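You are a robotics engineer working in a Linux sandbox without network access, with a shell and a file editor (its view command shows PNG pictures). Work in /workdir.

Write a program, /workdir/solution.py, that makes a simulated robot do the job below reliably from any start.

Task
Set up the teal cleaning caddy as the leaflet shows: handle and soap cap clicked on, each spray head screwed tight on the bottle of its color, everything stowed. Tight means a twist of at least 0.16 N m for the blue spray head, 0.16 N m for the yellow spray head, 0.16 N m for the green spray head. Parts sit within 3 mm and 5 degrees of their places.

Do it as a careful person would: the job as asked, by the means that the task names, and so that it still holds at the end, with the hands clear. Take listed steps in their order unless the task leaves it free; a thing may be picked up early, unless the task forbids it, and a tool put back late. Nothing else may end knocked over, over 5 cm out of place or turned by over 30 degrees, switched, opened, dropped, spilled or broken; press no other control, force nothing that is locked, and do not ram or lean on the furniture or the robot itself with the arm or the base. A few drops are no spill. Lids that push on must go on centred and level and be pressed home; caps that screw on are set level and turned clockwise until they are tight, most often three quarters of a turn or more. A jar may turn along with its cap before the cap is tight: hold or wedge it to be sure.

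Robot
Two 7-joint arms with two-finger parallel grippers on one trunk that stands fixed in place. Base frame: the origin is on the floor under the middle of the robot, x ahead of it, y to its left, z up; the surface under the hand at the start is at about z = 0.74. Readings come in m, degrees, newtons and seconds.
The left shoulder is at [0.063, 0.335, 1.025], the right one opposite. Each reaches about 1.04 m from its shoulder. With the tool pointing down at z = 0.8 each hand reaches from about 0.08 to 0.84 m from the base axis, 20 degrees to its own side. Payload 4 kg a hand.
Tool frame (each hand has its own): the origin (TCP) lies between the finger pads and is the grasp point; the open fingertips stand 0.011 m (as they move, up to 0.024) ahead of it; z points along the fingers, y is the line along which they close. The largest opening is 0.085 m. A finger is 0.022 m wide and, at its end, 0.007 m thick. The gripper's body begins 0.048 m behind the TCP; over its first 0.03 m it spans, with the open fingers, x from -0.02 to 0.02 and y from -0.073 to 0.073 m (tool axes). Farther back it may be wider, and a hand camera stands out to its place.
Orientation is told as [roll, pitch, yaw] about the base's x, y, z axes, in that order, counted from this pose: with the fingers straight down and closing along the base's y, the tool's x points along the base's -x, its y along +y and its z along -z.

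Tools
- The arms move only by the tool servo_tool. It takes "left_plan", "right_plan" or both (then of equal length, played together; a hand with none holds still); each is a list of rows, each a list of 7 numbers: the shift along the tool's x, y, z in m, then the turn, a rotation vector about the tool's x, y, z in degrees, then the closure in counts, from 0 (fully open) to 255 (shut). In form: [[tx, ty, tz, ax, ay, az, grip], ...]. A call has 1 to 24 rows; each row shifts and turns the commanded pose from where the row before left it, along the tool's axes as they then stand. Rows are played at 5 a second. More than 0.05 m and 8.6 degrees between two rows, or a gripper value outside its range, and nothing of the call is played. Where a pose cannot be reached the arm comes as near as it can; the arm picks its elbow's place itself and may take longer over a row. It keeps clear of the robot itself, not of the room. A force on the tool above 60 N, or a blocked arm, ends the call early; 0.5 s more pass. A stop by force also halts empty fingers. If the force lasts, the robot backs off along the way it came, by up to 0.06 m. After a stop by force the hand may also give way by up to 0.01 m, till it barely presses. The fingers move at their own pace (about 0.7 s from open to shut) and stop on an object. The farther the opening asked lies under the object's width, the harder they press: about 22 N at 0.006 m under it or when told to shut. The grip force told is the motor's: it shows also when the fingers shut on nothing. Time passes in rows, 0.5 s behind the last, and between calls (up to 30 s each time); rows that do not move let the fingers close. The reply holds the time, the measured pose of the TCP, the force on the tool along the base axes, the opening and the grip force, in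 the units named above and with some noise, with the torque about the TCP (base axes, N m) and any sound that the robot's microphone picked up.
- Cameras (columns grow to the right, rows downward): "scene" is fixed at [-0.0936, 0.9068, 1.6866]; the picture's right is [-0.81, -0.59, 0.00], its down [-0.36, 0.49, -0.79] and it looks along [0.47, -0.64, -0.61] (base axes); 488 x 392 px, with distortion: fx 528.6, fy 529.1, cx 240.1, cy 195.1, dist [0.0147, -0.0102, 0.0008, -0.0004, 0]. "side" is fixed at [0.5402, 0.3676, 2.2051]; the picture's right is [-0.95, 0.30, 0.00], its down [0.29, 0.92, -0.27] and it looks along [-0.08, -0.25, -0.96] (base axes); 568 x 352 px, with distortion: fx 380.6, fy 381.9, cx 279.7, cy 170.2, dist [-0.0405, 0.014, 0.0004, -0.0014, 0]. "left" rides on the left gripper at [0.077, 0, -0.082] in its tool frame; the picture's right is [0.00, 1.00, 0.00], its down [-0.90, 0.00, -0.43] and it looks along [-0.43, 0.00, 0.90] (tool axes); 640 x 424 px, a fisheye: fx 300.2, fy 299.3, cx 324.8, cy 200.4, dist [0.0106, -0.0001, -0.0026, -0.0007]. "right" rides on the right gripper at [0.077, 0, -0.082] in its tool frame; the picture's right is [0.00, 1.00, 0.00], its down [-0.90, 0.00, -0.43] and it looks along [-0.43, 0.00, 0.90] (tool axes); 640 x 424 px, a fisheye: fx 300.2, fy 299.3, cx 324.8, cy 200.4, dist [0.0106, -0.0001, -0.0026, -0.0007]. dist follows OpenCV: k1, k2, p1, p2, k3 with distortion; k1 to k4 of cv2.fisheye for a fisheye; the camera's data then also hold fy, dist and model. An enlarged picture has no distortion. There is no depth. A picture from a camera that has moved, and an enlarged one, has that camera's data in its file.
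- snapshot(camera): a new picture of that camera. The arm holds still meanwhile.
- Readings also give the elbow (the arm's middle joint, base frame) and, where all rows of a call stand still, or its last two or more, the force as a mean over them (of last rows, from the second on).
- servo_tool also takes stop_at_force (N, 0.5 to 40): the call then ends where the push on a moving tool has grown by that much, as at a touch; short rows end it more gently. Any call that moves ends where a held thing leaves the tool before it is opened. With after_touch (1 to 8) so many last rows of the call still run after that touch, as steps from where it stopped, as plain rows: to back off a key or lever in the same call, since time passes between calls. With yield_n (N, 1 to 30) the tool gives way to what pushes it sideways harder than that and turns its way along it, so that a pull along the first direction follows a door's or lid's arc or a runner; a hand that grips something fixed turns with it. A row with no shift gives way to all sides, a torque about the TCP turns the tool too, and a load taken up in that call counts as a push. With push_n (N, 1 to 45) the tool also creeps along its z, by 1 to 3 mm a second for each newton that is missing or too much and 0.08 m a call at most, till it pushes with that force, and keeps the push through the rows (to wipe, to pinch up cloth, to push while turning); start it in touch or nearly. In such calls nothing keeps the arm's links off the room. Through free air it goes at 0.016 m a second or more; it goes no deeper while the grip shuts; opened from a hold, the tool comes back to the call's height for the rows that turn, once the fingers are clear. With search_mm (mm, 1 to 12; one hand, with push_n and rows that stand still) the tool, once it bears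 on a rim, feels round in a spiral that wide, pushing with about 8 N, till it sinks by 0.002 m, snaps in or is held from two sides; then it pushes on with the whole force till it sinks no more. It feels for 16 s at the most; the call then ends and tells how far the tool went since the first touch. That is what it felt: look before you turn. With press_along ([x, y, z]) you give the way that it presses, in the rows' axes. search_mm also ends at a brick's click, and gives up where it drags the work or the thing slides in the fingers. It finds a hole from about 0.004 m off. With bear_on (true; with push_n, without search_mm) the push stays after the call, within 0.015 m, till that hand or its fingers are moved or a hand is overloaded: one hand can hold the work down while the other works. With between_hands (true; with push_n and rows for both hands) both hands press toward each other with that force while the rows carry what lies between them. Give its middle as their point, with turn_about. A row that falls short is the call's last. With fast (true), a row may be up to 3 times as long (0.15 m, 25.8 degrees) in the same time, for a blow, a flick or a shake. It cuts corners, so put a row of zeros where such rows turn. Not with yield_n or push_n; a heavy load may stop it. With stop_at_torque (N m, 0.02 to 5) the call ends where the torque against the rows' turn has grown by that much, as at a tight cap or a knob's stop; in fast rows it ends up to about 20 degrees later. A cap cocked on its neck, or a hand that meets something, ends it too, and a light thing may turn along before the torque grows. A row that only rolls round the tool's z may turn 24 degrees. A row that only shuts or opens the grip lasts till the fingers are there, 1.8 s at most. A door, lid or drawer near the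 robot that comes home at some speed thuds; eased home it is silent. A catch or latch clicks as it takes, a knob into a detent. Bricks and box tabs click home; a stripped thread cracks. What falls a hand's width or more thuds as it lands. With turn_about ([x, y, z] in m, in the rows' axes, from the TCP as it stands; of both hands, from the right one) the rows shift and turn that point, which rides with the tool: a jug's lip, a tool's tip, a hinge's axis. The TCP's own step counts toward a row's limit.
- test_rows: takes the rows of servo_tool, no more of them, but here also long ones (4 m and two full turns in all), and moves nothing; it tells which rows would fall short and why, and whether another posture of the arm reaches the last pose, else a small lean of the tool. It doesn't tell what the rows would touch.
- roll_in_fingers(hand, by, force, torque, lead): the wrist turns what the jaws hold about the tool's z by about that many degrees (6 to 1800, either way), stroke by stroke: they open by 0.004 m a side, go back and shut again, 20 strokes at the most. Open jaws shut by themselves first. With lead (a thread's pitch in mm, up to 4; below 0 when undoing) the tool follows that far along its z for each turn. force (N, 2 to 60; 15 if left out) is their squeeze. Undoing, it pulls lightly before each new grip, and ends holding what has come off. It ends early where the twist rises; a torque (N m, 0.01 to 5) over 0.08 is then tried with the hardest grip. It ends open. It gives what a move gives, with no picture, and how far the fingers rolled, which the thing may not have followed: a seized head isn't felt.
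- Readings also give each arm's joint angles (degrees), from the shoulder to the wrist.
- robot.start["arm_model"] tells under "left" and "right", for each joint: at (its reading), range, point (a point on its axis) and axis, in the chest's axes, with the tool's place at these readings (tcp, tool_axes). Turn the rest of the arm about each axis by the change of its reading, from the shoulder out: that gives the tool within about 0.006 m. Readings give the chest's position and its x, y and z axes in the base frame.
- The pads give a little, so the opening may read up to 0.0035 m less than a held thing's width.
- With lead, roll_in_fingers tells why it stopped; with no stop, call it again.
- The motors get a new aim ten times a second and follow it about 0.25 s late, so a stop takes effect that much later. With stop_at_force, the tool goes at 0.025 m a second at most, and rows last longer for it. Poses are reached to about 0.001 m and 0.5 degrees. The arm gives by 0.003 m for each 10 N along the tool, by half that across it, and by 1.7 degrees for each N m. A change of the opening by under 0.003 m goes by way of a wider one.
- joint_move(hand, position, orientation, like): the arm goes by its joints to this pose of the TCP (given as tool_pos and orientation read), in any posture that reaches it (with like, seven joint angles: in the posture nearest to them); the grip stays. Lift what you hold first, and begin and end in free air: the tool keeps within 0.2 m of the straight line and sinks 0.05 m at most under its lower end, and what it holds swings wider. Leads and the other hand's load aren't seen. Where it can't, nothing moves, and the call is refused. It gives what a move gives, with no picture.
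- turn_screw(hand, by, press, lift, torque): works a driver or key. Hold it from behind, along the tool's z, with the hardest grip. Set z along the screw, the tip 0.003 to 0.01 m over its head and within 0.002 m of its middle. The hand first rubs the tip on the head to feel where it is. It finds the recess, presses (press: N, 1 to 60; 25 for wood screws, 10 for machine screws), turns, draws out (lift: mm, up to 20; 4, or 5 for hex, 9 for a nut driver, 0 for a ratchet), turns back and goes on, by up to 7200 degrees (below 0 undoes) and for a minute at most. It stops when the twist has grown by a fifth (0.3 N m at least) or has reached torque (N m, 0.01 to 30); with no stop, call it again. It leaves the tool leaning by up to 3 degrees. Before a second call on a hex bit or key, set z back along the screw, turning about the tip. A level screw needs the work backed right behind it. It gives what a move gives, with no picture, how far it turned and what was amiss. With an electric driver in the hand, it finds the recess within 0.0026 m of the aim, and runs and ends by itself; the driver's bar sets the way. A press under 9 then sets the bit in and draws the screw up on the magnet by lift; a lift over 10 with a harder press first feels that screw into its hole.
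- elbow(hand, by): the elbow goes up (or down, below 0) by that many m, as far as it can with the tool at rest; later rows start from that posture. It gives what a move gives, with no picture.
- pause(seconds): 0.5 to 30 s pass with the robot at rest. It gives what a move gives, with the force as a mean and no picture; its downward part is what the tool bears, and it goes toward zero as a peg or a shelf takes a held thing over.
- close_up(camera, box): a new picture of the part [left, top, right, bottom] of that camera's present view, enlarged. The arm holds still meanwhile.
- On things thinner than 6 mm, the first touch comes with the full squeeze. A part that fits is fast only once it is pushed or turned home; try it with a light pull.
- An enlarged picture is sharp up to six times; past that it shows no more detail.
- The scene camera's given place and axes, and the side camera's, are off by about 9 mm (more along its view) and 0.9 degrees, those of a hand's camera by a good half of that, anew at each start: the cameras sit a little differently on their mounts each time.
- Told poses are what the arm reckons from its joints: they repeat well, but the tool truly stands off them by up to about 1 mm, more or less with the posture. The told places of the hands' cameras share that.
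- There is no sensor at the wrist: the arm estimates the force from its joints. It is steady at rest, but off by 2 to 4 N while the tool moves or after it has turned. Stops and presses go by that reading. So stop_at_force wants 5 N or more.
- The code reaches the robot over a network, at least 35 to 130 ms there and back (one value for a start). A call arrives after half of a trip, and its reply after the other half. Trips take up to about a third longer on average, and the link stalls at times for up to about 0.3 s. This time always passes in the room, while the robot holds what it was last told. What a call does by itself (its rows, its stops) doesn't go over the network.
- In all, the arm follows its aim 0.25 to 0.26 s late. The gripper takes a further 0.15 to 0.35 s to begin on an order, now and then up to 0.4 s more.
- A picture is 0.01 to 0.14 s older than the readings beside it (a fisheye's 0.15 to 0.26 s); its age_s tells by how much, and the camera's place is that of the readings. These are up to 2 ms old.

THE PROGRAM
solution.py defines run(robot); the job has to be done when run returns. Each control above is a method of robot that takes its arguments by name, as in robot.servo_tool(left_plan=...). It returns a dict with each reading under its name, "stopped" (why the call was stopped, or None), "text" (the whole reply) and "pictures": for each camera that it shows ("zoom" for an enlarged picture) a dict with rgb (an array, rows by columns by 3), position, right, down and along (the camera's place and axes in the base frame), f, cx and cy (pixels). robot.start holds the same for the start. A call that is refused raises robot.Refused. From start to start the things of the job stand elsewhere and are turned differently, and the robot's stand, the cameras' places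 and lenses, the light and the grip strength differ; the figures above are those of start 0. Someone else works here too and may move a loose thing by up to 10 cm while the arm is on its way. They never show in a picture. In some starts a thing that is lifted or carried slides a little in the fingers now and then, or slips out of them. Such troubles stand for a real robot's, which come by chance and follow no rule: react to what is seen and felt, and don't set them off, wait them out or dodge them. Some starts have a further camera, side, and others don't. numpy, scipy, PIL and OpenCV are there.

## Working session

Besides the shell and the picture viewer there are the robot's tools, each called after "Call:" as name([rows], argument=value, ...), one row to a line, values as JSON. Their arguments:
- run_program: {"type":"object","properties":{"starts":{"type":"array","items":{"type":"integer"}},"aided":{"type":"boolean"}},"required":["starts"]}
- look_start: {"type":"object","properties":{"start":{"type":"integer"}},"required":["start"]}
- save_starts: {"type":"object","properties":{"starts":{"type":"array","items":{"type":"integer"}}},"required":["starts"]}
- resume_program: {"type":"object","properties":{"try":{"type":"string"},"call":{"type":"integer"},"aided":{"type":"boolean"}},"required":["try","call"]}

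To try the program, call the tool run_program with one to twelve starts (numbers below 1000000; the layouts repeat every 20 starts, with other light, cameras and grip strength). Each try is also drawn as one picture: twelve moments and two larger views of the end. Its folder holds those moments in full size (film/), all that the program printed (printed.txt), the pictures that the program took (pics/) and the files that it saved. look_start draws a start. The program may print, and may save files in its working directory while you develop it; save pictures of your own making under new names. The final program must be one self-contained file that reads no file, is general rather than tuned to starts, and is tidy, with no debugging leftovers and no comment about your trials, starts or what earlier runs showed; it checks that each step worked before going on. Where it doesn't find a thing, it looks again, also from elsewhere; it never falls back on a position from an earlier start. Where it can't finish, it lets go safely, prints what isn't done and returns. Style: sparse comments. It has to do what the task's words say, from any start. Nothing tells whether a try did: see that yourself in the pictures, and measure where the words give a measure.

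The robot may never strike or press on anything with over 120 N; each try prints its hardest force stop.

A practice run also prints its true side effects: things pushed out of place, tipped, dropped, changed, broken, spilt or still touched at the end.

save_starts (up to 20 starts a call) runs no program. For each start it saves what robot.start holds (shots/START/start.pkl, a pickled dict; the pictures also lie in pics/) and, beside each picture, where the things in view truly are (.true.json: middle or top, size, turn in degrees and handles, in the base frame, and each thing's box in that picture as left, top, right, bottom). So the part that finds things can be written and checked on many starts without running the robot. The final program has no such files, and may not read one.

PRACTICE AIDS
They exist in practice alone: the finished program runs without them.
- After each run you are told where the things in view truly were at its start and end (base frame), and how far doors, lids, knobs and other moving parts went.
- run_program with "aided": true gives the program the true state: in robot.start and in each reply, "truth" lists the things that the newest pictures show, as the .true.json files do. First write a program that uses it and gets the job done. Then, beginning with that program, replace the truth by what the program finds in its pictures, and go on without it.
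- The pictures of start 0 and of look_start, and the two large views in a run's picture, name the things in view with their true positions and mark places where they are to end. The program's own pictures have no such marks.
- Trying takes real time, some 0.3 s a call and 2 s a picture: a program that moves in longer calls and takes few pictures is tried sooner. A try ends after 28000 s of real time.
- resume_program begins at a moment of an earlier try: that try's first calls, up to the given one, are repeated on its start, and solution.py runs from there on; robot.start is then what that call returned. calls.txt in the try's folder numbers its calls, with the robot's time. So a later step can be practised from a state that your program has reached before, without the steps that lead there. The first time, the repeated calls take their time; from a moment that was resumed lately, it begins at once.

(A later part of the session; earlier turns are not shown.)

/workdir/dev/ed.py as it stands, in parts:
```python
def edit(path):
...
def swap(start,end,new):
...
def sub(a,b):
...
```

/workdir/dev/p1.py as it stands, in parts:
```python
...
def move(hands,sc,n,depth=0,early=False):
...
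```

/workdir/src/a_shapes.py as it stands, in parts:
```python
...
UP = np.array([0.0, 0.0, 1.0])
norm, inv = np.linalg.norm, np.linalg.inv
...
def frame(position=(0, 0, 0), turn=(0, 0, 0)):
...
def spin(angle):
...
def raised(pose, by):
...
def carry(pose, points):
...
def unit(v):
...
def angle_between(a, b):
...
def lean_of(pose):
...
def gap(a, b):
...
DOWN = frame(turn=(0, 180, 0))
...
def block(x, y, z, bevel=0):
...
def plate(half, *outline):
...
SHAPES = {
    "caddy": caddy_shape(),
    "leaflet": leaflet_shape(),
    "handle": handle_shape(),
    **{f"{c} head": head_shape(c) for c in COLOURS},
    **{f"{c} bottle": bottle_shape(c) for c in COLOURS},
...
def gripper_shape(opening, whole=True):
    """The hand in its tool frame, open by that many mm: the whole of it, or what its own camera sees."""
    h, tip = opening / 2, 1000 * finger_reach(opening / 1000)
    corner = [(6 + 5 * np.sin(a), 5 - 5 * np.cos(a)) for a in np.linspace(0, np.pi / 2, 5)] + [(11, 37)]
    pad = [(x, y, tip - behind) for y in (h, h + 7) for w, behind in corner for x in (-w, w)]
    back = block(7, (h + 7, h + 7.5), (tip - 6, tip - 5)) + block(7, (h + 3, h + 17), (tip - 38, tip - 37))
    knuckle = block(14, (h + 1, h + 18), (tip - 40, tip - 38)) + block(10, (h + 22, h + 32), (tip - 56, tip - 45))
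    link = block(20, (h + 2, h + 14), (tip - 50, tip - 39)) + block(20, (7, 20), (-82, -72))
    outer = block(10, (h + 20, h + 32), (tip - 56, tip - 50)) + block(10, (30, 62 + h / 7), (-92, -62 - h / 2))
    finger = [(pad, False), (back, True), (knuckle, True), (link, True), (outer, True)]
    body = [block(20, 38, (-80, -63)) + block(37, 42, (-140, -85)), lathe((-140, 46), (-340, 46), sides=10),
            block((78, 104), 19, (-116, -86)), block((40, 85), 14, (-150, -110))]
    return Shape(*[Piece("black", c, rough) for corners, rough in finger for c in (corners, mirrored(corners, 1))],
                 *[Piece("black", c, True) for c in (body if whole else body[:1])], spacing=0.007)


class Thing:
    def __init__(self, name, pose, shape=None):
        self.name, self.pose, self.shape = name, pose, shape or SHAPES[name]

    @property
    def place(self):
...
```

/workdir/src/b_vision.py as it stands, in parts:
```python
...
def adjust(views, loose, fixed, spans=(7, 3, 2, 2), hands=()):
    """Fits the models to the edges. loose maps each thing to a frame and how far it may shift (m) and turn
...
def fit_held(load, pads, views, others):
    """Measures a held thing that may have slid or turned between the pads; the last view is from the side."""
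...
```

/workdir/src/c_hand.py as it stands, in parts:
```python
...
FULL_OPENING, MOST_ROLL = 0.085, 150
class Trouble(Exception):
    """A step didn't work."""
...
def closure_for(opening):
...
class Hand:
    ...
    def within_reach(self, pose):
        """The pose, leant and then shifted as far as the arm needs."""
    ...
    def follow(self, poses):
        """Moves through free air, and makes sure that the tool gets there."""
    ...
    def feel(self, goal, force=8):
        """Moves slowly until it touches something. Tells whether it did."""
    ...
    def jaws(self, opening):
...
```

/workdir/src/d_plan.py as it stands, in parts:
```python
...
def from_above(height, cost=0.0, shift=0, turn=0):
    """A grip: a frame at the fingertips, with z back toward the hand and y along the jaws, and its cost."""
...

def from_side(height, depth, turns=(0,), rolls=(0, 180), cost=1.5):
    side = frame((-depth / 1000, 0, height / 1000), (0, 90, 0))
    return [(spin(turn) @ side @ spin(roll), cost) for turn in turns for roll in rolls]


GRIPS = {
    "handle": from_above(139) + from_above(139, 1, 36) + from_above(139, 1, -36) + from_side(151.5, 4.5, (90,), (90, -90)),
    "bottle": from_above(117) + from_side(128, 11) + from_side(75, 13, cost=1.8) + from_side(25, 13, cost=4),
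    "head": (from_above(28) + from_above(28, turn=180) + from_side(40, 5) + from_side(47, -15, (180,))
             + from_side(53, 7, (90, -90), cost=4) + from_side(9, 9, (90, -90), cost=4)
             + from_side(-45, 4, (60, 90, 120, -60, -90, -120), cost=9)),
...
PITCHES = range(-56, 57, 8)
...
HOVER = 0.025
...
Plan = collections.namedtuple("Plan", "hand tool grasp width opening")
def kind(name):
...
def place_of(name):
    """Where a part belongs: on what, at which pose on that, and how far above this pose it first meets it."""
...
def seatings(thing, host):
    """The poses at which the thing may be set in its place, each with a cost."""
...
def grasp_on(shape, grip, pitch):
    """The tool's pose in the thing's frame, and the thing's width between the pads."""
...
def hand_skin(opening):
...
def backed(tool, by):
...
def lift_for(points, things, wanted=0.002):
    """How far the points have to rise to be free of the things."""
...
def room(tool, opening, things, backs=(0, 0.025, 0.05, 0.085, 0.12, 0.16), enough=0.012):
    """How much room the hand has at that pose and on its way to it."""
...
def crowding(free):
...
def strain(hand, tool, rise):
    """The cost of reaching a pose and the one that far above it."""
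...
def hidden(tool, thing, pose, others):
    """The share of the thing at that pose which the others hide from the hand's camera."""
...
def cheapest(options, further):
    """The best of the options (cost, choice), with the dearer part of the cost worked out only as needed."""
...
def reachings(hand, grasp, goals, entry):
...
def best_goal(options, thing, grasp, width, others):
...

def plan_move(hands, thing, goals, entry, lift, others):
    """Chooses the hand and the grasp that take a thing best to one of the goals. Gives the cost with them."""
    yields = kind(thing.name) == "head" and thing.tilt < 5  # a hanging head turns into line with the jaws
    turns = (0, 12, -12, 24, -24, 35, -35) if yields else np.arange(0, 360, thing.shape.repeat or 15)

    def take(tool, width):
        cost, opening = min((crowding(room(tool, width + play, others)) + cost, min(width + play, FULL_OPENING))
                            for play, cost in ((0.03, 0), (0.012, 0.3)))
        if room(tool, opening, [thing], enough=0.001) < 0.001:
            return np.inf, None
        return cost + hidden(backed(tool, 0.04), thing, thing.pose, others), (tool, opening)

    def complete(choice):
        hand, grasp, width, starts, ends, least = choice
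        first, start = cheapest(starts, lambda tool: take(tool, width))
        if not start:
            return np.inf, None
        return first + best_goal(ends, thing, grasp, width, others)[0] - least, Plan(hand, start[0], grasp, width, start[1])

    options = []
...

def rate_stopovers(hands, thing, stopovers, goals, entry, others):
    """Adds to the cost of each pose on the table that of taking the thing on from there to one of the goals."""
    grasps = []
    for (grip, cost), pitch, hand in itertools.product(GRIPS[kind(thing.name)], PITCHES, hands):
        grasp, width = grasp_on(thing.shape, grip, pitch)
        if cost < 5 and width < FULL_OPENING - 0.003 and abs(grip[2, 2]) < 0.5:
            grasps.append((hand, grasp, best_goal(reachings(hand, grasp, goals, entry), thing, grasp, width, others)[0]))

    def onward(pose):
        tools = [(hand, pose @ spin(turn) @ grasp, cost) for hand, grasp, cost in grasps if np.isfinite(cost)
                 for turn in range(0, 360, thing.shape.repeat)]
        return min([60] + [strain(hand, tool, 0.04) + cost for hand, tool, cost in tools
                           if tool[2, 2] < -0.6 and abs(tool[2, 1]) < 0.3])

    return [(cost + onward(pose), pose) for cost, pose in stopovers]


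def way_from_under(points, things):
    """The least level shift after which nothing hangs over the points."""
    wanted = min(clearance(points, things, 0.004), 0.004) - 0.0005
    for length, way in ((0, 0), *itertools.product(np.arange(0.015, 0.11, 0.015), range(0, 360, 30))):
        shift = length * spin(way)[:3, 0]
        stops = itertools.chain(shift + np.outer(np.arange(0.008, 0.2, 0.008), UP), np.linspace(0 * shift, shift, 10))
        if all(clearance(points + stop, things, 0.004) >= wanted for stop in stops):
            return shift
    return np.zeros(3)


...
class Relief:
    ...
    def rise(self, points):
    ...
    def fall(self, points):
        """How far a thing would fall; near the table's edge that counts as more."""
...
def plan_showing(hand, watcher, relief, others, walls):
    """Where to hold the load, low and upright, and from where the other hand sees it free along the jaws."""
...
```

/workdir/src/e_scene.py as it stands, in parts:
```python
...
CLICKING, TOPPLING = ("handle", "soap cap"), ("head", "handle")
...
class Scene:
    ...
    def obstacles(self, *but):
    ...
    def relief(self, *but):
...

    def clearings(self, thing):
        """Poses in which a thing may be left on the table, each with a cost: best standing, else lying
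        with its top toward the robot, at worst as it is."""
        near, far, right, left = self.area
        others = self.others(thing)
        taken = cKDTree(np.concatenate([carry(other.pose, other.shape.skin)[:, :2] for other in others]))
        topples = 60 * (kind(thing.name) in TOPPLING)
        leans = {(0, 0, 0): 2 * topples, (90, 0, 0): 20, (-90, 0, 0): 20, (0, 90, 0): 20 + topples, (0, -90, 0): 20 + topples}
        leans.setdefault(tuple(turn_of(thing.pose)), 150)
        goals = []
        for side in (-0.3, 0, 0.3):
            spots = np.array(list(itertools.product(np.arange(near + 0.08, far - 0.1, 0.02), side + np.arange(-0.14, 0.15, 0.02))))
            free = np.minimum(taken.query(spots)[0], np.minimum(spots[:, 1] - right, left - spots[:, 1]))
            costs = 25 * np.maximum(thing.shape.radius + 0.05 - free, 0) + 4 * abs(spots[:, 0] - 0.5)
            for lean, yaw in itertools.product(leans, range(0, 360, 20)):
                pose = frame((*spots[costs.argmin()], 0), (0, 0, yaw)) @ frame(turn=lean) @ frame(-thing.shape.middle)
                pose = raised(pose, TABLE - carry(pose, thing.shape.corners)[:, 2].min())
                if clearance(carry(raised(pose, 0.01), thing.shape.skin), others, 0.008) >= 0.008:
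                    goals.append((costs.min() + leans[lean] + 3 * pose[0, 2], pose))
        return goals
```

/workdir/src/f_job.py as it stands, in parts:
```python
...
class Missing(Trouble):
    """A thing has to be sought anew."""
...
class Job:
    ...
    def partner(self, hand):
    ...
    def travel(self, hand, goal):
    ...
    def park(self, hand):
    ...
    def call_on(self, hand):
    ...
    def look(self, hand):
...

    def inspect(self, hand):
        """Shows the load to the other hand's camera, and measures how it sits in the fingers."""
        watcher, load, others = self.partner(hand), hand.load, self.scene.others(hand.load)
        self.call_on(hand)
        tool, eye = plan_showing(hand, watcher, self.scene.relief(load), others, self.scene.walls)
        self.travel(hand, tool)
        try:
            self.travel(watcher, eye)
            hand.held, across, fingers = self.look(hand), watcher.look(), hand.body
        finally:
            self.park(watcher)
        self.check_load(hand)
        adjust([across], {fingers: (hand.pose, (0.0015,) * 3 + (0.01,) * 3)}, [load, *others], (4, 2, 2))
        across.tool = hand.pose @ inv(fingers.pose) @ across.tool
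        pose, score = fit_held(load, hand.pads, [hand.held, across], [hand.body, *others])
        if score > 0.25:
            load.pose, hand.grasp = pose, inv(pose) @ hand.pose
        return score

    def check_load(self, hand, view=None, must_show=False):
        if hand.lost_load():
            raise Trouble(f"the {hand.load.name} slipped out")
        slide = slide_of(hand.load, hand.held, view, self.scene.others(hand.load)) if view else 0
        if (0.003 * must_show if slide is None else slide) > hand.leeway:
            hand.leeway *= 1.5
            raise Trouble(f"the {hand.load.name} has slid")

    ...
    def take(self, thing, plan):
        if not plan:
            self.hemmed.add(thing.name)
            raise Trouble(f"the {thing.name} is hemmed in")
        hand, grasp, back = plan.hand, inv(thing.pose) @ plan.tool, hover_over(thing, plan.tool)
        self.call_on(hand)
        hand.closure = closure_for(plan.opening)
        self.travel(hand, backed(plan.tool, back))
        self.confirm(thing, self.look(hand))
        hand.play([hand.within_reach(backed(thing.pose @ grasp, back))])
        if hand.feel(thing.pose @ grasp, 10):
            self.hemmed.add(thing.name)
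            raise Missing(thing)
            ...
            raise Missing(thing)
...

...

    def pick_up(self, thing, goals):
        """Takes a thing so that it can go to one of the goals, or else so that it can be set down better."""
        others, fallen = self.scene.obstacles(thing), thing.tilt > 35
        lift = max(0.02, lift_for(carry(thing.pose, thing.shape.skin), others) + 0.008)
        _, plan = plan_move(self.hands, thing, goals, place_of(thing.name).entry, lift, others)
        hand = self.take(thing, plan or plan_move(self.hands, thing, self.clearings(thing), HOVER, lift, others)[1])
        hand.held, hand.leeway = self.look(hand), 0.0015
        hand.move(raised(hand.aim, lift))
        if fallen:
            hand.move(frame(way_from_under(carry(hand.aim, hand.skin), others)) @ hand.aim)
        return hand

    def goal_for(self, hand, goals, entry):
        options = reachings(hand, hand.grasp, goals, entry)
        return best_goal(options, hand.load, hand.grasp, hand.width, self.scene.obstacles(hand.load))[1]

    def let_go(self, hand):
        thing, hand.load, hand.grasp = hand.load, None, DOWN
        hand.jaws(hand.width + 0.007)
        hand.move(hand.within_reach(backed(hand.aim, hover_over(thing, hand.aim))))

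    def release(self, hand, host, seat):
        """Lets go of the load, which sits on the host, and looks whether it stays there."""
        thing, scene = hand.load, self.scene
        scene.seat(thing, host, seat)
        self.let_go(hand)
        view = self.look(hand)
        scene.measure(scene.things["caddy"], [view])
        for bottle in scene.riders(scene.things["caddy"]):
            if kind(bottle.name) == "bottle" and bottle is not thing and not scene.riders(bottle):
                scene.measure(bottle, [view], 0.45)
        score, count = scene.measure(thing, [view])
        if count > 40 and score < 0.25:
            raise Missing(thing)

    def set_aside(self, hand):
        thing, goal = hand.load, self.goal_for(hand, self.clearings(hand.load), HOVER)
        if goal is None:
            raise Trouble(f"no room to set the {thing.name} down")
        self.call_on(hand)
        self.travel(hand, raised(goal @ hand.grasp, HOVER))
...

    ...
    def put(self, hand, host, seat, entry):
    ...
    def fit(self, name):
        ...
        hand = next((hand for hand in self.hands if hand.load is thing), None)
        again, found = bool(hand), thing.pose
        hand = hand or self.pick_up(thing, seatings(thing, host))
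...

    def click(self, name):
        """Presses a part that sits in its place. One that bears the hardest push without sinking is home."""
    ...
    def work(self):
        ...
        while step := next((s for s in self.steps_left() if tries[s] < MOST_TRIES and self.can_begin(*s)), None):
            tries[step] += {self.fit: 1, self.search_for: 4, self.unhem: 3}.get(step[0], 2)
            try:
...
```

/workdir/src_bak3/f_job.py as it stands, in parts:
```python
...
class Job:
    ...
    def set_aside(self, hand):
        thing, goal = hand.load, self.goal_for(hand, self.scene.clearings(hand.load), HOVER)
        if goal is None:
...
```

View /workdir/dev/t.png

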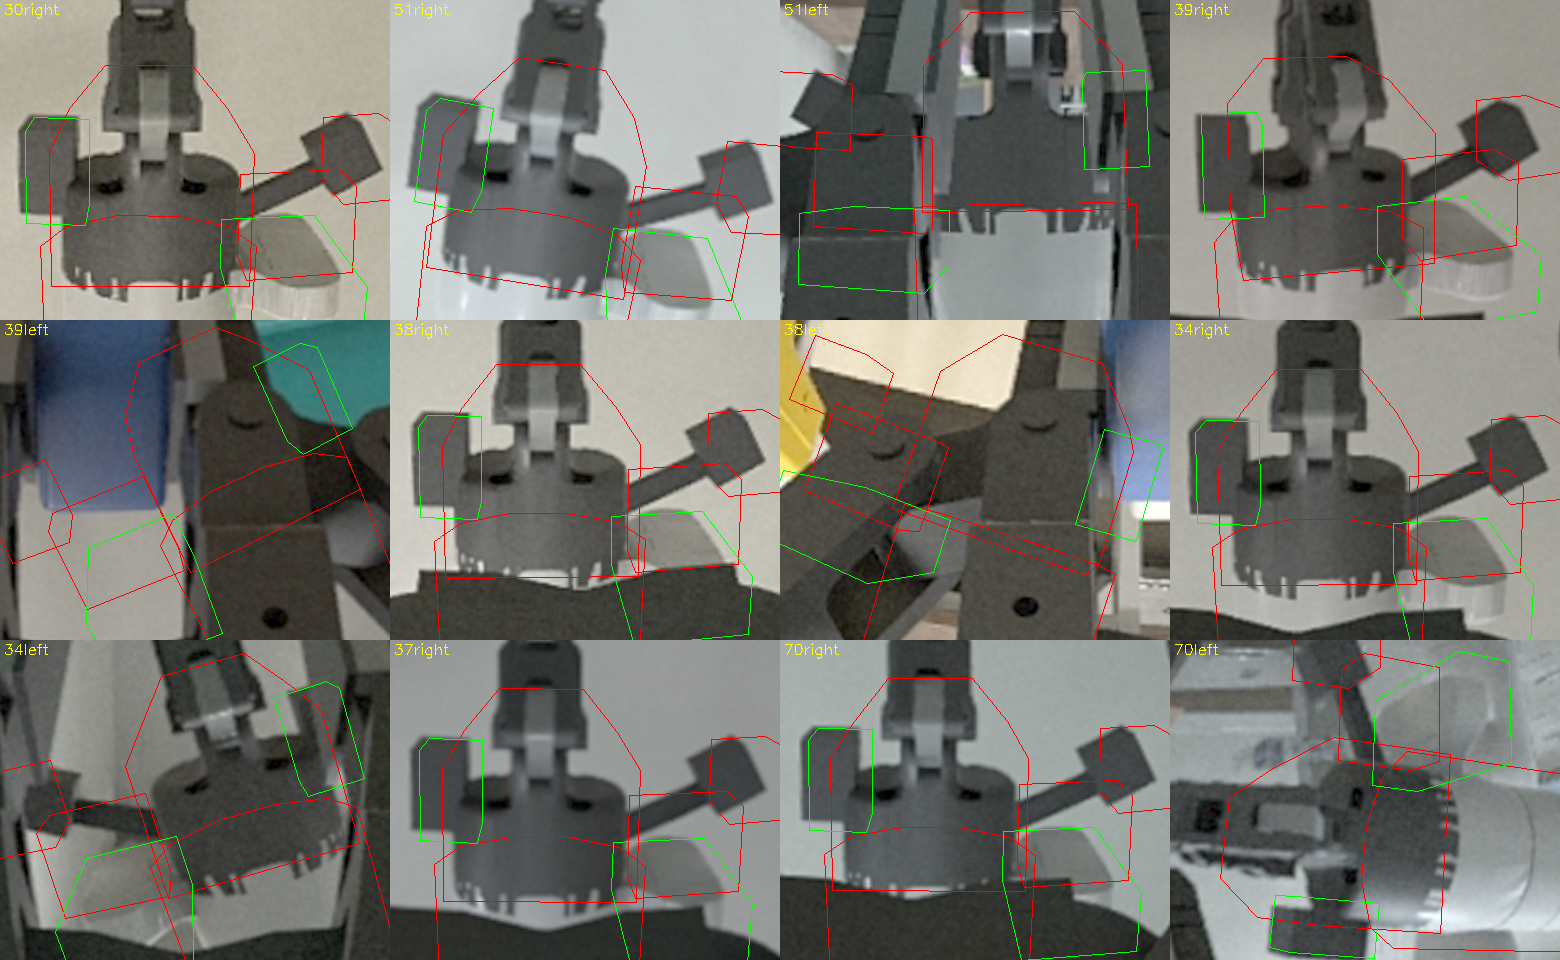

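```bash
cd /workdir && sed -n 1,150p src/a_shapes.py; cat dev/ed.py; cat dev/p1.py
```

```text
"""Sets up the cleaning caddy as its leaflet shows.

Everything on the table is modelled as a few convex, coloured pieces. The same models serve to find
things in the hand cameras' pictures, to measure them, and to keep the hands and their loads clear.
"""
import collections
import contextlib
import functools
import itertools
import re

import cv2
import numpy as np
from scipy.spatial import ConvexHull, cKDTree
from scipy.spatial.transform import Rotation

TABLE = 0.74
UP = np.array([0.0, 0.0, 1.0])
norm, inv = np.linalg.norm, np.linalg.inv


# ---------------------------------------------------------------- poses (4 x 4, metres and degrees)

def frame(position=(0, 0, 0), turn=(0, 0, 0)):
    pose = np.eye(4)
    pose[:3, :3] = Rotation.from_rotvec(turn, degrees=True).as_matrix()
    pose[:3, 3] = position
    return pose


def spin(angle):
    return frame(turn=(0, 0, angle))


def raised(pose, by):
    return frame(UP * by) @ pose


def turned(pose, turn, about):
    return frame(about, turn) @ frame(-np.asarray(about)) @ pose


def carry(pose, points):
    return points @ pose[:3, :3].T + pose[:3, 3]


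def turn_of(pose):
    return Rotation.from_matrix(pose[:3, :3]).as_rotvec(degrees=True)


def unit(v):
    return v / (norm(v, axis=-1, keepdims=True) + 1e-12)


def bearing_of(v):
    return np.degrees(np.arctan2(v[1], v[0]))


def angle_between(a, b):
    return np.degrees(np.arccos(np.clip(unit(a) @ unit(b), -1, 1)))


def wrap(angle):
    return (angle + 180) % 360 - 180


def lean_of(pose):
    return angle_between(pose[:3, 2], UP)


def lean_and_yaw(pose):
    lean = unit(np.cross(UP, pose[:3, 2])) * lean_of(pose)
    return lean, bearing_of((frame(turn=-lean) @ pose)[:, 0])


def gap(a, b):
    return norm(a[:3, 3] - b[:3, 3]), norm(turn_of(inv(a) @ b))


DOWN = frame(turn=(0, 180, 0))


# ---------------------------------------------------------------- shapes (given in mm)

def lathe(*rings, at=(0, 0), sides=28):
    around = np.linspace(0, 2 * np.pi, sides, endpoint=False)
    return [(at[0] + r * np.cos(a), at[1] + r * np.sin(a), z) for z, r in rings for a in around]


def block(x, y, z, bevel=0):
    spans = [(-s, s) if np.isscalar(s) else s for s in (x, y, z)]
    inset = [[(lo + bevel * (i != k), hi - bevel * (i != k)) for i, (lo, hi) in enumerate(spans)] for k in range(3)]
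    return list({corner for box in inset for corner in itertools.product(*box)})


def plate(half, *outline):
    return [(x, y, z) for x, z in outline for y in (-half, half)]


def mirrored(corners, axis=0):
    return [tuple(-v if i == axis else v for i, v in enumerate(c)) for c in corners]


class Piece:
    """A convex piece. A rough one hides and blocks things, but its outline isn't measured."""

    def __init__(self, colour, corners, rough=False):
        self.colour, self.rough = colour, rough
        self.corners = np.array(corners, float) / 1000
        self.hull = ConvexHull(self.corners)
        planes = np.unique(self.hull.equations.round(7), axis=0)
        self.normals, self.offsets = planes[:, :3], planes[:, 3]
        self.low, self.high = self.corners.min(0), self.corners.max(0)

    def distance(self, points):
        return (points @ self.normals.T + self.offsets).max(1)

    def hit(self, origin, rays):
        slope = rays @ self.normals.T
        with np.errstate(divide="ignore", invalid="ignore"):
            along = -(self.normals @ origin + self.offsets) / slope
        enter = np.where(slope < 0, along, 0).max(1)
        leave = np.where(slope > 0, along, np.inf).min(1)
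        return np.where(enter < leave, enter, np.inf)

    def scatter(self, spacing, rng):
        facets = self.corners[self.hull.simplices]
        area = norm(np.cross(facets[:, 1] - facets[:, 0], facets[:, 2] - facets[:, 0]), axis=1) / 2
        pick = rng.choice(len(area), int(area.sum() / spacing ** 2) + 60, p=area / area.sum())
        return np.einsum("ij,ijk->ik", rng.dirichlet([1, 1, 1], len(pick)), facets[pick]), self.hull.equations[pick, :3]


class Shape:
    """Pieces, and points spread over their outside. The shape repeats after a turn by repeat degrees about
    its z (0 if it is round). Marks are the rims of dark openings in a level face."""

    def __init__(self, *pieces, repeat=0, spacing=0.004, marks=None, flat=False):
        self.pieces, self.repeat, self.marks, self.flat = pieces, repeat, marks, flat
        self.corners = np.concatenate([p.corners for p in pieces])
        self.middle = (self.corners.min(0) + self.corners.max(0)) / 2
        self.radius = norm(self.corners - self.middle, axis=1).max()
        self.top = self.corners[:, 2].max()
        rng = np.random.default_rng(0)
        points, normals = zip(*[p.scatter(spacing, rng) for p in pieces])
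        owner = np.concatenate([np.full(len(p), i) for i, p in enumerate(points)])
        points, normals = np.concatenate(points), np.concatenate(normals)
        outside = rng.permutation(np.flatnonzero(self.distance(points + 0.001 * normals) > 0.0003))
        self.points, self.normals, self.owner = points[outside], normals[outside], owner[outside]
        self.skin = np.concatenate([self.points, self.corners])
        colours = np.array([p.colour for p in pieces])[self.owner]
def edit(path):
    global s,P
    P='/workdir/src/'+path; s=open(P).read()
def swap(start,end,new):
    global s
    a=s.index(start); b=s.index(end,a) if end else len(s); s=s[:a]+new+s[b:]; open(P,'w').write(s)
def sub(a,b):
    global s
    assert a in s,a
    s=s.replace(a,b); open(P,'w').write(s)
from off import *
np.set_printoptions(linewidth=200,suppress=True)
import os; SHOW=os.environ.get('SHOW'); rng0=np.random.default_rng(0)
def make_scene(T):
    global find_table
    import off
    c=T['caddy'].place; near=min(t.place[0] for t in T.values())-0.045
    slab=Thing('table',frame(UP*TABLE),Shape(Piece('any',[(1000*x,1000*y,z) for x in(near,near+.6) for y in(c[1]-.65,c[1]+.57) for z in(-1,0)],True),spacing=.03))
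    off.find_table=lambda v:slab
    sc=Scene([])
    for n,t in T.items(): sc.things[n].pose=t.pose; sc.lost.discard(n)
    sc.things['leaflet'].pose=frame((near+.48,c[1]-.03,TABLE),(0,0,-90)); sc.lost.discard('leaflet')
    sc.add_racks(); return sc
def setup(s):
    st=pickle.load(open(f'/workdir/shots/{s}/start.pkl','rb')); rb=types.SimpleNamespace(start=st)
    sc=make_scene(true_things(layout(s)))
    for r in sorted(glob.glob('/workdir/runs/0[2-9]?_start*/state.pkl'))[::-1]:
        if int(r.split('start')[1].split('/')[0])%20==s and int(r[14:17])>=25:
            try: sc.things['leaflet'].pose=[l for l in pickle.load(open(r,'rb'))[1] if l['things']][0]['things']['leaflet']; break
            except Exception: pass
    return [Hand(rb,n) for n in('left','right')],sc
def put_hand(h,pose,width,load=None,grasp=DOWN):
    h.pose=h.aim=pose; h.width=width; h.closure=closure_for(width); h.roll=h.posture(pose)[2]; h.load,h.grasp=load,grasp
    if load: load.pose=pose@inv(grasp)
Hand.can_follow=lambda h,p:True
LOW=[]
def route(h,goal,others,sc=None):
    t0=time.time(); path=plan_route(h,h.within_reach(goal),others,sc and sc.relief(h.load))
    if not path: return None
    body=h.skin
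    if h.load:
        f=lambda path:[carry(p@inv(h.grasp),h.load.shape.corners)[:,2].min()-TABLE for p in path]
        dt=time.time()-t0; old=plan_route(h,h.within_reach(goal),others)
        LOW.append((h.load.name,np.mean(f(path)),max(f(path)),len(path),np.mean(f(old)) if old else np.nan,len(old or []),dt))
    rolls=[h.posture(p)[2] for p in path]
    return max(carry(p,body)[:,2].min() for p in path),max(np.abs(np.diff(rolls)).max(),max(gap(a,b)[1] for a,b in zip(path,path[1:])))
def seated(t,host):
    pl=place_of(t.name); t.pose=host.pose@frame(UP*.1205)@spin(-90) if 'head' in t.name else host.pose@pl.seat
def move(hands,sc,n,depth=0,early=False):
    T=sc.things; t=T[n]; pl=place_of(n); host=T[pl.host]; others=sc.obstacles(t); words=''
    lift=max(.02,lift_for(carry(t.pose,t.shape.skin),others)+.008); goals=[] if early else seatings(t,host); entry=pl.entry
    c,p=plan_move(hands,t,goals,entry,lift,others); aside=not p
    if aside: goals,entry=Job.clearings(types.SimpleNamespace(scene=sc,hands=hands),t),HOVER; c,p=plan_move(hands,t,goals,entry,lift,others)
    if not p: return '**NOPLAN',True
    h=p.hand; pitch=angle_between(p.tool[:3,2],-UP); goal=best_goal(reachings(h,p.grasp,goals,entry),t,p.grasp,p.width,others)[1]
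    put_hand(h,h.station(.42,.5*h.side,1.15,0),p.opening); r0=route(h,backed(p.tool,hover_over(t,p.tool)),others+[t])
    fallen=t.tilt>35; put_hand(h,raised(p.tool,lift),p.width,t,p.grasp)
    if fallen: put_hand(h,frame(way_from_under(carry(h.aim,h.skin),others))@h.aim,p.width,t,p.grasp)
    r=route(h,raised(goal,entry+(0 if aside else .012 if 'head' in n else HOVER))@p.grasp,others,sc)
    if SHOW and (n=='handle' or rng0.random()<.25):
        t0=time.time(); put_hand(h,raised(goal,entry+HOVER)@p.grasp,p.width,t,p.grasp) if n!='handle' else 0
        try: tool,eye=plan_showing(h,hands[h is hands[0]],sc.relief(t),sc.others(t),sc.walls); print('   show',n,np.round(tool[:3,3],2),'fall %.0f eye'%(1000*(carry(tool@inv(p.grasp),t.shape.corners)[:,2].min()-TABLE)),np.round(carry(eye,CAMERA),2),'%.1fs'%(time.time()-t0))
        except Trouble as e: print('   show',n,e)
    h.load=None
    words='%s%.1f r%.0f p%.0f>%.0f w%.0f l%.0f %s%s'%(h.name[0],c,1000*room(p.tool,p.opening,others),pitch,angle_between((goal@p.grasp)[:3,2],-UP),p.width*1000,1000*lift,'h%.2f/%.0f'%r if r else 'NOROUTE','' if r0 else ' NOWAY')
    if aside:
        t.pose=goal; more='' if early else move(hands,sc,n,depth+1)[0] if depth<2 else '**LOOP'
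        return words+' ASIDE%s t%.0f '%(np.round(goal[:2,3],2),t.tilt*0+lean_of(goal))+more,True
    return words,c>1.5 or not r or not r0 or r[0]>0.97 or r[1]>20
if __name__=='__main__':
  for s in map(int,sys.argv[1:]):
    hands,sc=setup(s); T=sc.things; out=[]; t0=time.time()
    for n in PARTS[7:]:
        host,later=sc.foresee(T[n]); _,p=plan_move(hands,T[n],seatings(T[n],host),place_of(n).entry,.02,later)
        if not p or room(p.tool,p.opening,later)<.005: out.append('EARLY '+n+' '+move(hands,sc,n,early=True)[0])
    for n in PARTS:
        if n in sc.lost: out.append(n+' unknown'); continue
        words,odd=move(hands,sc,n); seated(T[n],T[place_of(n).host])
        if odd: out.append(n[0]+kind(n)[:2]+' '+words)
    print(s,'%.0fs'%(time.time()-t0),' | '.join(out),flush=True)
  for k in dict.fromkeys(kind(l[0]) for l in LOW): print(k,'mean fall %.3f max %.3f rows %.0f | old %.3f rows %.0f | %.1fs'%tuple(np.nanmean([l[1:] for l in LOW if kind(l[0])==k],0)))
```

```bash
cd /workdir && cat dev/p4.py; cat dev/resume.py; cat dev/off.py; sed -n 150,202p src/a_shapes.py
```

```text
"""p4.py seed count kinds: planning for lying things"""
from p1 import *
rng=np.random.default_rng(int(sys.argv[1]))
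def lying(t,sc):
    for k in range(500):
        lean=[(90,0,0),(-90,0,0),(0,90,0)][rng.integers(2 if kind(t.name) in('head','handle') else 3)]
        f=rng.uniform(-.1,.9); spot=t.place[:2]*(1-f)+sc.things['caddy'].place[:2]*f+rng.normal(size=2)*.06
        P=frame((*spot,0),(0,0,rng.uniform(0,360)))@frame(turn=lean)@frame(-t.shape.middle); P=raised(P,TABLE-carry(P,t.shape.corners)[:,2].min())
        near,far,right,left=sc.area
        if near+.02<spot[0]<far-.02 and right+.02<spot[1]<left-.02 and clearance(carry(raised(P,.003),t.shape.skin),sc.others(t),.002)>=.002: return likeliest(Thing(t.name,P))
for i in range(int(sys.argv[2])):
    s=int(rng.integers(20)); hands,sc=setup(s); T=sc.things
    n=rng.choice([p for p in PARTS if not sys.argv[3:] or kind(p) in sys.argv[3:]])
    for m in PARTS[:PARTS.index(n)]: seated(T[m],T[place_of(m).host])
    t=T[n]; P=lying(t,sc); t0=time.time()
    if P is None: continue
    t.pose=P
    free=clearance(carry(raised(t.pose,.05),t.shape.skin)-UP*.0,[],1); near=min((o.shape.distance(carry(inv(o.pose),carry(t.pose,t.shape.skin))).min(),o.name) for o in sc.others(t))
    head='%2d %-13s %s top%4.0f near %s %.0f:'%(s,n,np.round(t.middle[:2],2),wrap(bearing_of(t.pose[:,2])),near[1],1000*near[0])
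    w=move(hands,sc,n)[0]
    if w=='**NOPLAN' and n!='handle' and (R:=sc.retreats(t)): sc.shift(T['caddy'],frame(R[0])@T['caddy'].pose); w='SHIFT '+move(hands,sc,n)[0]
    print(head,w,'%.0fs'%(time.time()-t0),flush=True)
"""resume.py RUN 'step words' [extra files]: builds solution.py that goes on from that step; prints the call"""
import sys,pickle,base64,os
steps,_=pickle.load(open(f'/workdir/runs/{sys.argv[1]}/state.pkl','rb'))
st=[s for k,s in steps if ' '.join(k).startswith(sys.argv[2])][0]
open('/workdir/dev/_r.py','w').write('\nRESUME=%r\n'%base64.b64encode(pickle.dumps(st)))
os.system('sh /workdir/build.sh dev/_r.py src/z_debug.py '+' '.join(sys.argv[3:])); print('call',st['n'])
"""offline helpers"""
import sys,pickle,glob,time,types
sys.path.insert(0,'/workdir/dev')
from mont import mont
from lay import layout
for _f in sorted(glob.glob('/workdir/src/[a-x]_*.py')): exec(compile(open(_f).read(),_f,'exec'))
TRUE={'caddy':'cleaning caddy','leaflet':'leaflet','handle':'caddy handle','dryer box':'dryer sheet box','soap':'soap bottle','bag roll':'trash bag roll','eraser':'eraser pad','brush':'scrub brush','soap cap':'soap cap','stand':'drying stand','holder':'slotted holder'}
for _c in COLOURS: TRUE[_c+' head']=_c+' spray head'; TRUE[_c+' bottle']=_c+' spray bottle'
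def true_things(T):
    out={}
    for n,k in TRUE.items():
        if k in T:
            t=T[k]; P=frame([*t['centre'][:2],t['foot_top_z'][0]],(0,0,t['yaw']+(90 if n=='holder' else 0)))
            if 'head' in n: P=P@frame((0.013,0,0.1))
            out[n]=Thing(n,P)
    return out
def pose_of(r,h):
    P=frame(r[h+'_tool_pos']); P[:3,:3]=Rotation.from_euler('xyz',r[h+'_orientation'],degrees=True).as_matrix(); return P@DOWN
def load(s):
    V,T=pickle.load(open(glob.glob(f'/workdir/runs/01[67]_start{s}/views.pkl')[0],'rb')); T={**layout(s%20),**T}
    H={h:types.SimpleNamespace(name=h,mount=np.eye(4),table=None) for h in('left','right')}; views=[]
    for h,pic,r in V:
        H[h].pose=pose_of(r,h); H[h].width=r[h+'_grip_width']; views.append(View(pic,H[h]))
    return views,true_things(T),H
STARTS=[20,21,22,23,24,25,27,28,29,31,32,36]
def draw(view,things,k=2,span=2,gamma=0.7):
    im=cv2.resize((255*(view.lens['rgb'][:,:,::-1]/255)**gamma).astype(np.uint8),None,fx=k,fy=k,interpolation=cv2.INTER_CUBIC)
    for t in [view.gripper,*things]:
        P,o,w,g=edges(view,t,[x for x in things if x is not t],span)
        for u,oo,ww in zip((view.project(P)+0.5)*k-0.5,o,w):
            cv2.circle(im,tuple(u.round().astype(int)),0 if k<3 else 1,(0,255,0) if ww>0.3 and abs(oo)<0.8 else (0,0,255),-1)
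    return im
class Zoom(View):
    def __init__(s,pic,table):
        s.told=np.eye(4); s.told[:3]=np.array([pic[k] for k in("right","down","along","position")]).T
        h=types.SimpleNamespace(pose=s.told@inv(LENS),width=0.085,mount=np.eye(4),table=np.float32(table)); View.__init__(s,pic,h)
    def project(s,P):
        l=carry(inv(s.told),P); return l[...,:2]/np.maximum(l[...,2:],1e-3)*s.lens['f']+[s.lens['cx'],s.lens['cy']]
def yaw_of(P): return bearing_of(P[:,0])
NEW=[40,42,43,46,47,48,50,53,54,55,56,58]
        colours = np.array([p.colour for p in pieces])[self.owner]
        self.patches = {c: np.flatnonzero(colours == c) for c in sorted(set(colours) - {"any"})}

    def distance(self, points):
        return np.min([p.distance(points) for p in self.pieces], axis=0)


ROUND_WELLS = {"blue bottle": (-82, 47, 28), "yellow bottle": (0, 47, 28), "green bottle": (82, 47, 28),
               "soap": (16, -50, 19.5), "bag roll": (63, -50, 18.5), "brush": (108, -50, 15.5)}
SQUARE_WELLS = {"dryer box": (-90, -50, 36.5, 16.5), "eraser": (-30, -50, 13.5, 26.5), "handle": (0, 0, 131, 3.4)}
DECK, FLOOR = 0.040, 0.004


def well_rims():
    """Points on the wells' rims, and the way from each into its well."""
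    points, inward = [], []
    for x, y, r in ROUND_WELLS.values():
        for a in np.linspace(0, 2 * np.pi, int(r * 1.4), endpoint=False):
            points.append((x + r * np.cos(a), y + r * np.sin(a)))
            inward.append((-np.cos(a), -np.sin(a), 0))
    for x, y, w, h in SQUARE_WELLS.values():
        for nx, ny in ((0, 1), (0, -1), (1, 0), (-1, 0)):
            for t in np.linspace(-0.85, 0.85, int((w if ny else h) / 3.5)):
                points.append((x + w * (nx + abs(ny) * t), y + h * (ny + abs(nx) * t)))
                inward.append((-nx, -ny, 0))
    return np.c_[np.array(points) / 1000, np.full(len(points), DECK)], np.array(inward)


def caddy_shape():
    side = block(125, (87, 90), (50, 60), 1) + block(125, (86, 89), (0, 5), 1)
    end = block((132, 135), 80, (50, 60), 1) + block((131, 134), 80, (0, 5), 1)
    posts = [Piece("teal", lathe((0, 6), (60, 6), at=(x, y), sides=8), True) for x in (-128, 128) for y in (-83, 83)]
    walls = [Piece("teal", c) for c in (side, mirrored(side, 1), end, mirrored(end))]
    return Shape(*walls, *posts, Piece("teal", block(132, 87, (0, 39.9))), repeat=360, spacing=0.008,
                 marks=well_rims())


def handle_shape():
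    foot = plate(2, (129, 0), (131, 5), (131, 56), (128, 60), (75, 98))
    neck = plate(2, (75, 98), (69, 106), (67, 114))
    post = plate(2, (44, 114), (67, 114), (62, 148), (58, 156), (48, 161), (44, 161))
    return Shape(Piece("teal", foot + mirrored(foot)), Piece("teal", neck + mirrored(neck)), Piece("teal", post),
                 Piece("teal", mirrored(post)), Piece("teal", block(48, 7, (142, 161), 2.5)), repeat=180,
                 spacing=0.006, flat=True)


def bottle_shape(colour):
    return Shape(Piece("white", lathe((0, 24), (2, 26), (40, 26))), Piece(colour, lathe((40, 26.3), (53.5, 26.3))),
                 Piece("white", lathe((53.5, 26.3), (72.7, 26.3))), Piece(colour, lathe((72.7, 26.3), (86.3, 26.3))),
                 Piece("white", lathe((86.3, 26), (93, 26), (101, 23.5), (118, 13.5))),
                 Piece("white", lathe((118, 13.5), (136, 13.5))))
```

```bash
cd /workdir && cat runs/02[5-9]*/log.txt runs/03[014]*/log.txt | grep " inspect " | awk '{k=$7; if($8!="base") k=$8; printf "%s %.2f\n",k,$6}' | sort | awk '{a[$1]=a[$1]" "$2} END{for(k in a) print k,a[k]}' | cut -c1-400; cat runs/028*/log.txt runs/029*/log.txt runs/03[014]*/log.txt | grep "TROUBLE" | sed -E 's/^ *[0-9]+ +[0-9]+ TROUBLE //; s/[0-9.]+/N/g; s/(blue|green|yellow) //' | cut -c1-70 | sort | uniq -c | sort -rn | head -40
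```

```text
roll  0.59 0.61 0.61 0.64 0.65 0.66 0.67 0.67 0.73
eraser  0.36 0.40 0.40 0.41 0.41 0.41 0.41 0.42 0.46 0.46 0.53 0.69 0.70 0.71
cap  0.12 0.12 0.13 0.14 0.14 0.14 0.15 0.34 0.36
box  0.30 0.40 0.45 0.50 0.54 0.54 0.55 0.57 0.58 0.59 0.59 0.62
brush  0.59 0.63 0.66 0.66 0.68 0.68 0.68 0.69 0.72
head  0.13 0.18 0.18 0.19 0.21 0.30 0.34 0.45 0.46 0.46 0.46 0.47 0.47 0.48 0.48 0.48 0.48 0.48 0.49 0.49 0.50 0.50 0.51 0.51 0.51 0.51 0.51 0.52 0.52 0.52 0.52 0.52 0.53 0.53 0.53 0.53 0.53 0.54 0.54 0.54 0.55 0.55 0.55 0.56 0.56 0.56 0.57 0.57 0.57 0.58 0.59 0.60 0.61 0.61 0.62 0.62 0.62 0.62 0.63 0.64 0.64 0.64 0.64 0.67
handle  0.60 0.60 0.61 0.62 0.62 0.62 0.63 0.64 0.65 0.66 0.66 0.66 0.66 0.67 0.67 0.67 0.68 0.69 0.69 0.69 0.69 0.70 0.70 0.70 0.70 0.70 0.70 0.71 0.71 0.71 0.72 0.73 0.74 0.75 0.76 0.76
bottle  0.51 0.53 0.60 0.64 0.66 0.66 0.66 0.67 0.68 0.68 0.68 0.68 0.69 0.69 0.70 0.72 0.73 0.73 0.73 0.74
soap  0.59 0.60 0.61 0.65 0.78
     87 the left hand fell short by N m and N degrees
     26 forced drop
     13 the head isn't where it was
     13 the brush can't be taken where it seems to be
     11 the bottle isn't where it was
      9 the bag roll isn't where it was
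      8 the caddy isn't where it was
      8 the brush isn't where it was
      7 stopped in row N (right hand): the held thing left the tool; the comma
      7 stopped in row N (left hand): the held thing left the tool; the comman
      6 the soap cap didn't go in
      5 the head is hemmed in
      5 the head can't be taken where it seems to be
      5 the handle has slid
      4 the head didn't go in
      4 the bottle is hemmed in
      3 the soap isn't where it was
      3 the soap cap isn't where it was
      3 the handle isn't where it was
      3 the eraser has slid
      3 the dryer box isn't where it was
      3 the dryer box has slid
      3 the brush has slid
      3 the bottle has slid
      2 the right hand fell short by N m and N degrees
      2 the head has slid
      2 the handle didn't go in
      2 the eraser isn't where it was
      1 the soap has slid
      1 the head met something
      1 the eraser is hemmed in
      1 the dryer box didn't go in
      1 the dryer box can't be taken where it seems to be
      1 the bag roll has slid
      1 stopped in row N (left hand): the arm was blocked (arm near the robot'
      1 no clear way for the right hand
```

```bash
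cd /workdir && cat > /tmp/e.py <<'EOF'
import sys; sys.path.insert(0,'/workdir/dev')
from ed import *
edit('a_shapes.py')
sub("return np.where(enter < leave, enter, np.inf)","return np.where((0 < enter) & (enter < leave), enter, np.inf)")
sub("""            block((78, 104), 19, (-116, -86)), block((40, 85), 14, (-150, -110))]""",
"""            plate(19, (65, -91), (91, -78), (103, -104), (77, -117)), plate(8, (38, -131), (38, -117), (75, -100), (80, -112)),
            block((36, 80), 45, (-172, -141)), block((-52, -26), 17, (-124, -83))]""")
edit('d_plan.py')
sub('''    "handle": from_above(139) + from_above(139, 1, 36) + from_above(139, 1, -36) + from_side(151.5, 4.5, (90,), (90, -90)),
''','''    "handle": (from_above(139) + from_above(139, 1, 36) + from_above(139, 1, -36)
               + from_side(151.5, 4.5, (90, -90), (90, -90), shift=24)),
''')
sub('''def from_side(height, depth, turns=(0,), rolls=(0, 180), cost=1.5):
    side = frame((-depth / 1000, 0, height / 1000), (0, 90, 0))''','''def from_side(height, depth, turns=(0,), rolls=(0, 180), cost=1.5, shift=0):
    side = frame((-depth / 1000, shift / 1000, height / 1000), (0, 90, 0))''')
sub('''def plan_move(hands, thing, goals, entry, lift, others):
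    """Chooses the hand and the grasp that take a thing best to one of the goals. Gives the cost with them."""
''','''def plan_move(hands, thing, goals, entry, lift, others, onward=lambda hand, grasp, width: 0):
    """Chooses the hand and the grasp that take a thing best to one of the goals. Gives the cost with them."""
''')
sub('''        return cost + hidden(backed(tool, 0.04), thing, thing.pose, others), (tool, opening)
''','''        cost += 4 * sum(gap(tool, snag)[0] < 0.01 and gap(tool, snag)[1] < 20 for snag in thing.snags)
        return cost + hidden(backed(tool, 0.04), thing, thing.pose, others), (tool, opening)
''')
sub('''        return first + best_goal(ends, thing, grasp, width, others)[0] - least, Plan(hand, start[0], grasp, width, start[1])
''','''        rest = best_goal(ends, thing, grasp, width, others)[0] + onward(hand, grasp, width)
        return first + rest - least, Plan(hand, start[0], grasp, width, start[1])
''')
swap('def rate_stopovers','def way_from_under','''def top_grasps(hand, thing, goals, entry, others):
    """The grasps from above with which the hand could set the thing on one of the goals, each with a cost."""
    options = []
    for (grip, cost), pitch in itertools.product(GRIPS[kind(thing.name)], PITCHES):
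        if grip[2, 2] > 0.9:
            grasp, width = grasp_on(thing.shape, grip, pitch)
            cost += best_goal(reachings(hand, grasp, goals, entry), thing, grasp, width, others)[0]
            options += [(cost, (grasp, width))] * bool(np.isfinite(cost))
    return options


def best_takeover(options, held, held_width):
    """Of these grasps, the one that keeps best clear of the hand that holds the thing."""
    aloft = frame(UP * 2)
    giver = [Thing("hand", aloft @ held, gripper_shape(round(1000 * opening)))
             for opening in (held_width, min(held_width + 0.012, FULL_OPENING))]
    return cheapest(options, lambda choice: (3 * crowding(room(aloft @ choice[0], choice[1] + 0.03, giver)), choice))


def plan_meeting(giver, taker, grasp, relief):
    """The load's pose, low over the table, at which both hands reach it best, each from its own side."""
    load, options = giver.load, []
    points = np.r_[carry(giver.grasp, giver.skin), carry(grasp, hand_skin(0.06))][::5]
    for share, yaw in itertools.product((0.25, 0.5, 0.75), range(0, 360, 15)):
        top = -unit(share * giver.grasp[:3, 2] + (1 - share) * grasp[:3, 2])
        turn = spin(yaw) @ frame(turn=unit(np.cross(top, UP)) * angle_between(top, UP)) @ frame(-load.shape.middle)
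        if giver.side * (turn @ grasp - turn @ giver.grasp)[1, 2] > 0.7:
            for x, y in itertools.product((0.44, 0.51, 0.58), np.arange(-0.24, 0.25, 0.08)):
                pose = frame((x, y, 0)) @ turn
                pose = raised(pose, relief.rise(carry(pose, points)) + 0.005)
                cost = strain(giver, pose @ giver.grasp, 0.03) + strain(taker, pose @ grasp, 0.08)
                options.append((cost + 20 * relief.fall(carry(pose, load.shape.corners)), pose))
    return cheapest(options, lambda pose: (0, pose))[1]


def grips_flats(grasp):
    """Whether the jaws lie on the flat sides of a head or handle, where it can't roll."""
    return abs(grasp[1, 1]) > 0.9 and grasp[2, 3] > -0.02


''')
edit('a_shapes.py')
sub("self.name, self.pose, self.shape = name, pose, shape or SHAPES[name]\n","self.name, self.pose, self.shape = name, pose, shape or SHAPES[name]\n        self.snags = []  # where a hand met something on its way to the thing\n")
edit('e_scene.py')
sub('''        """Poses in which a thing may be left on the table, each with a cost: best standing, else lying
        with its top toward the robot, at worst as it is."""''','''        """Poses in which a thing may be left on the table, each with a cost: best standing, else lying
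        with its top toward the robot, at worst as it is. What can't stand goes where both hands reach it."""''')
sub("goals.append((costs.min() + leans[lean] + 3 * pose[0, 2], pose))","goals.append((costs.min() + leans[lean] + 3 * pose[0, 2] + topples * abs(pose[1, 3]), pose))")
edit('f_job.py')
sub('''            self.hemmed.add(thing.name)
            raise Missing(thing)
''','''            self.hemmed.add(thing.name)
            thing.snags.append(plan.tool)
            raise Missing(thing)
''')
swap('    def clearings(self, thing):','    def goal_for','''    def pick_up(self, thing, goals):
        """Takes a thing so that it can go to one of the goals: best at once, else by way of the other hand,
        else by way of a better place on the table."""
        others, fallen, entry = self.scene.obstacles(thing), thing.tilt > 35, place_of(thing.name).entry
        lift = max(0.02, lift_for(carry(thing.pose, thing.shape.skin), others) + 0.008)
        _, plan = plan_move(self.hands, thing, goals, entry, lift, others)
        if kind(thing.name) in TOPPLING and not (plan and grips_flats(plan.grasp)):
            grasps = {hand: top_grasps(self.partner(hand), thing, goals, entry, others) for hand in self.hands}
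            aloft = [(0, raised(thing.pose @ spin(turn), lift)) for turn in range(0, 360, thing.shape.repeat)]
            plan = plan_move(self.hands, thing, aloft, 0, lift, others,
                             lambda hand, grasp, width: best_takeover(grasps[hand], grasp, width)[0])[1] or plan
        hand = self.take(thing, plan or plan_move(self.hands, thing, self.scene.clearings(thing), HOVER, lift, others)[1])
        hand.held, hand.leeway = self.look(hand), 0.0015
        hand.move(raised(hand.aim, lift))
        if fallen:
            hand.move(frame(way_from_under(carry(hand.aim, hand.skin), others)) @ hand.aim)
        return hand

    def pass_on(self, giver, goals, entry):
        """Lets the other hand take the load over from above, if it can. Gives the hand that has it then."""
        thing, taker, others = giver.load, self.partner(giver), self.scene.obstacles(giver.load)
        _, choice = best_takeover(top_grasps(taker, thing, goals, entry, others), giver.grasp, giver.width)
        meeting = choice and plan_meeting(giver, taker, choice[0], self.scene.relief(thing))
        if meeting is None:
            return giver
        grasp, width = choice
        self.travel(giver, meeting @ giver.grasp)
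        taker.closure = closure_for(width + 0.03)
        try:
            self.travel(taker, thing.pose @ raised(grasp, 0.055))
            self.measure_held(giver, [self.look(giver), taker.look()])
            taker.move(thing.pose @ raised(grasp, 0.055))
            if not taker.feel(thing.pose @ grasp, 10):
                taker.follow([taker.aim])
                taker.jaws(0)
            if abs(taker.width - width) > 0.004:
                raise Trouble(f"the {thing.name} couldn't be handed over")
            taker.load, taker.grasp, taker.leeway = thing, grasp, giver.leeway
            giver.load, giver.grasp, self.busy = None, DOWN, taker
        finally:
            free = self.partner(self.busy)
            free.jaws(free.width + 0.012)
            free.move(free.within_reach(free.aim @ frame(-0.06 * UP)))
            self.park(free)
        return taker

''')
sub("self.goal_for(hand, self.clearings(hand.load), HOVER)","self.goal_for(hand, self.scene.clearings(hand.load), HOVER)")
swap('''    def inspect(self, hand):''','''    def check_load''','''    def inspect(self, hand):
        """Shows the load to the other hand's camera, and measures how it sits in the fingers."""
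        watcher, load = self.partner(hand), hand.load
        self.call_on(hand)
        tool, eye = plan_showing(hand, watcher, self.scene.relief(load), self.scene.others(load), self.scene.walls)
        self.travel(hand, tool)
        try:
            self.travel(watcher, eye)
            return self.measure_held(hand, [self.look(hand), watcher.look()])
        finally:
            self.park(watcher)

    def measure_held(self, hand, views):
        """Measures the load in its own hand's view and one from across. Tells whether they bear it out."""
        (hand.held, across), load, fingers, others = views, hand.load, hand.body, self.scene.others(hand.load)
        self.check_load(hand)
        adjust([across], {fingers: (hand.pose, (0.0015,) * 3 + (0.01,) * 3)}, [load, *others], (4, 2, 2))
        across.tool = hand.pose @ inv(fingers.pose) @ across.tool
        pose, score = fit_held(load, hand.pads, views, [hand.body, *others])
        if score > 0.25:
            load.pose, hand.grasp = pose, inv(pose) @ hand.pose
        return score > 0.25

''')
swap('''        again, found = bool(hand), thing.pose''','''    def click(self''','''        again, found, goals = bool(hand), thing.pose, seatings(thing, host)
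        hand = hand or self.pick_up(thing, goals)
        if kind(name) in TOPPLING and (not grips_flats(hand.grasp) or self.goal_for(hand, goals, place.entry) is None):
            hand = self.pass_on(hand, goals, place.entry)
        twisted = thing.shape.repeat and abs(found[:3, 0] @ thing.pose[:3, 0]) < 0.99
        goal = self.goal_for(hand, goals, place.entry)
        if goal is not None and (again or twisted or lean_of(found) > 5 or name == "handle"):
            goal = self.goal_for(hand, goals, place.entry) if self.inspect(hand) or not again else None
        if goal is None:
            self.set_aside(hand)
        else:
            self.put(hand, host, inv(host.pose) @ goal, place.entry)

''')
sub("self.unhem: 3}","self.unhem: 4}")
EOF
python3 /tmp/e.py && sh build.sh && python3 dev/undef.py | tail -30
```

```text
2221 solution.py
unused local sight {'weight'}
unused local match {'total'}
unused []
attrs {'entry', 'host', 'opening'}
long [280, 738, 762, 961, 1105, 1134, 1215, 1363, 1390, 1550, 1636, 1649, 1653, 1667, 1983]
```

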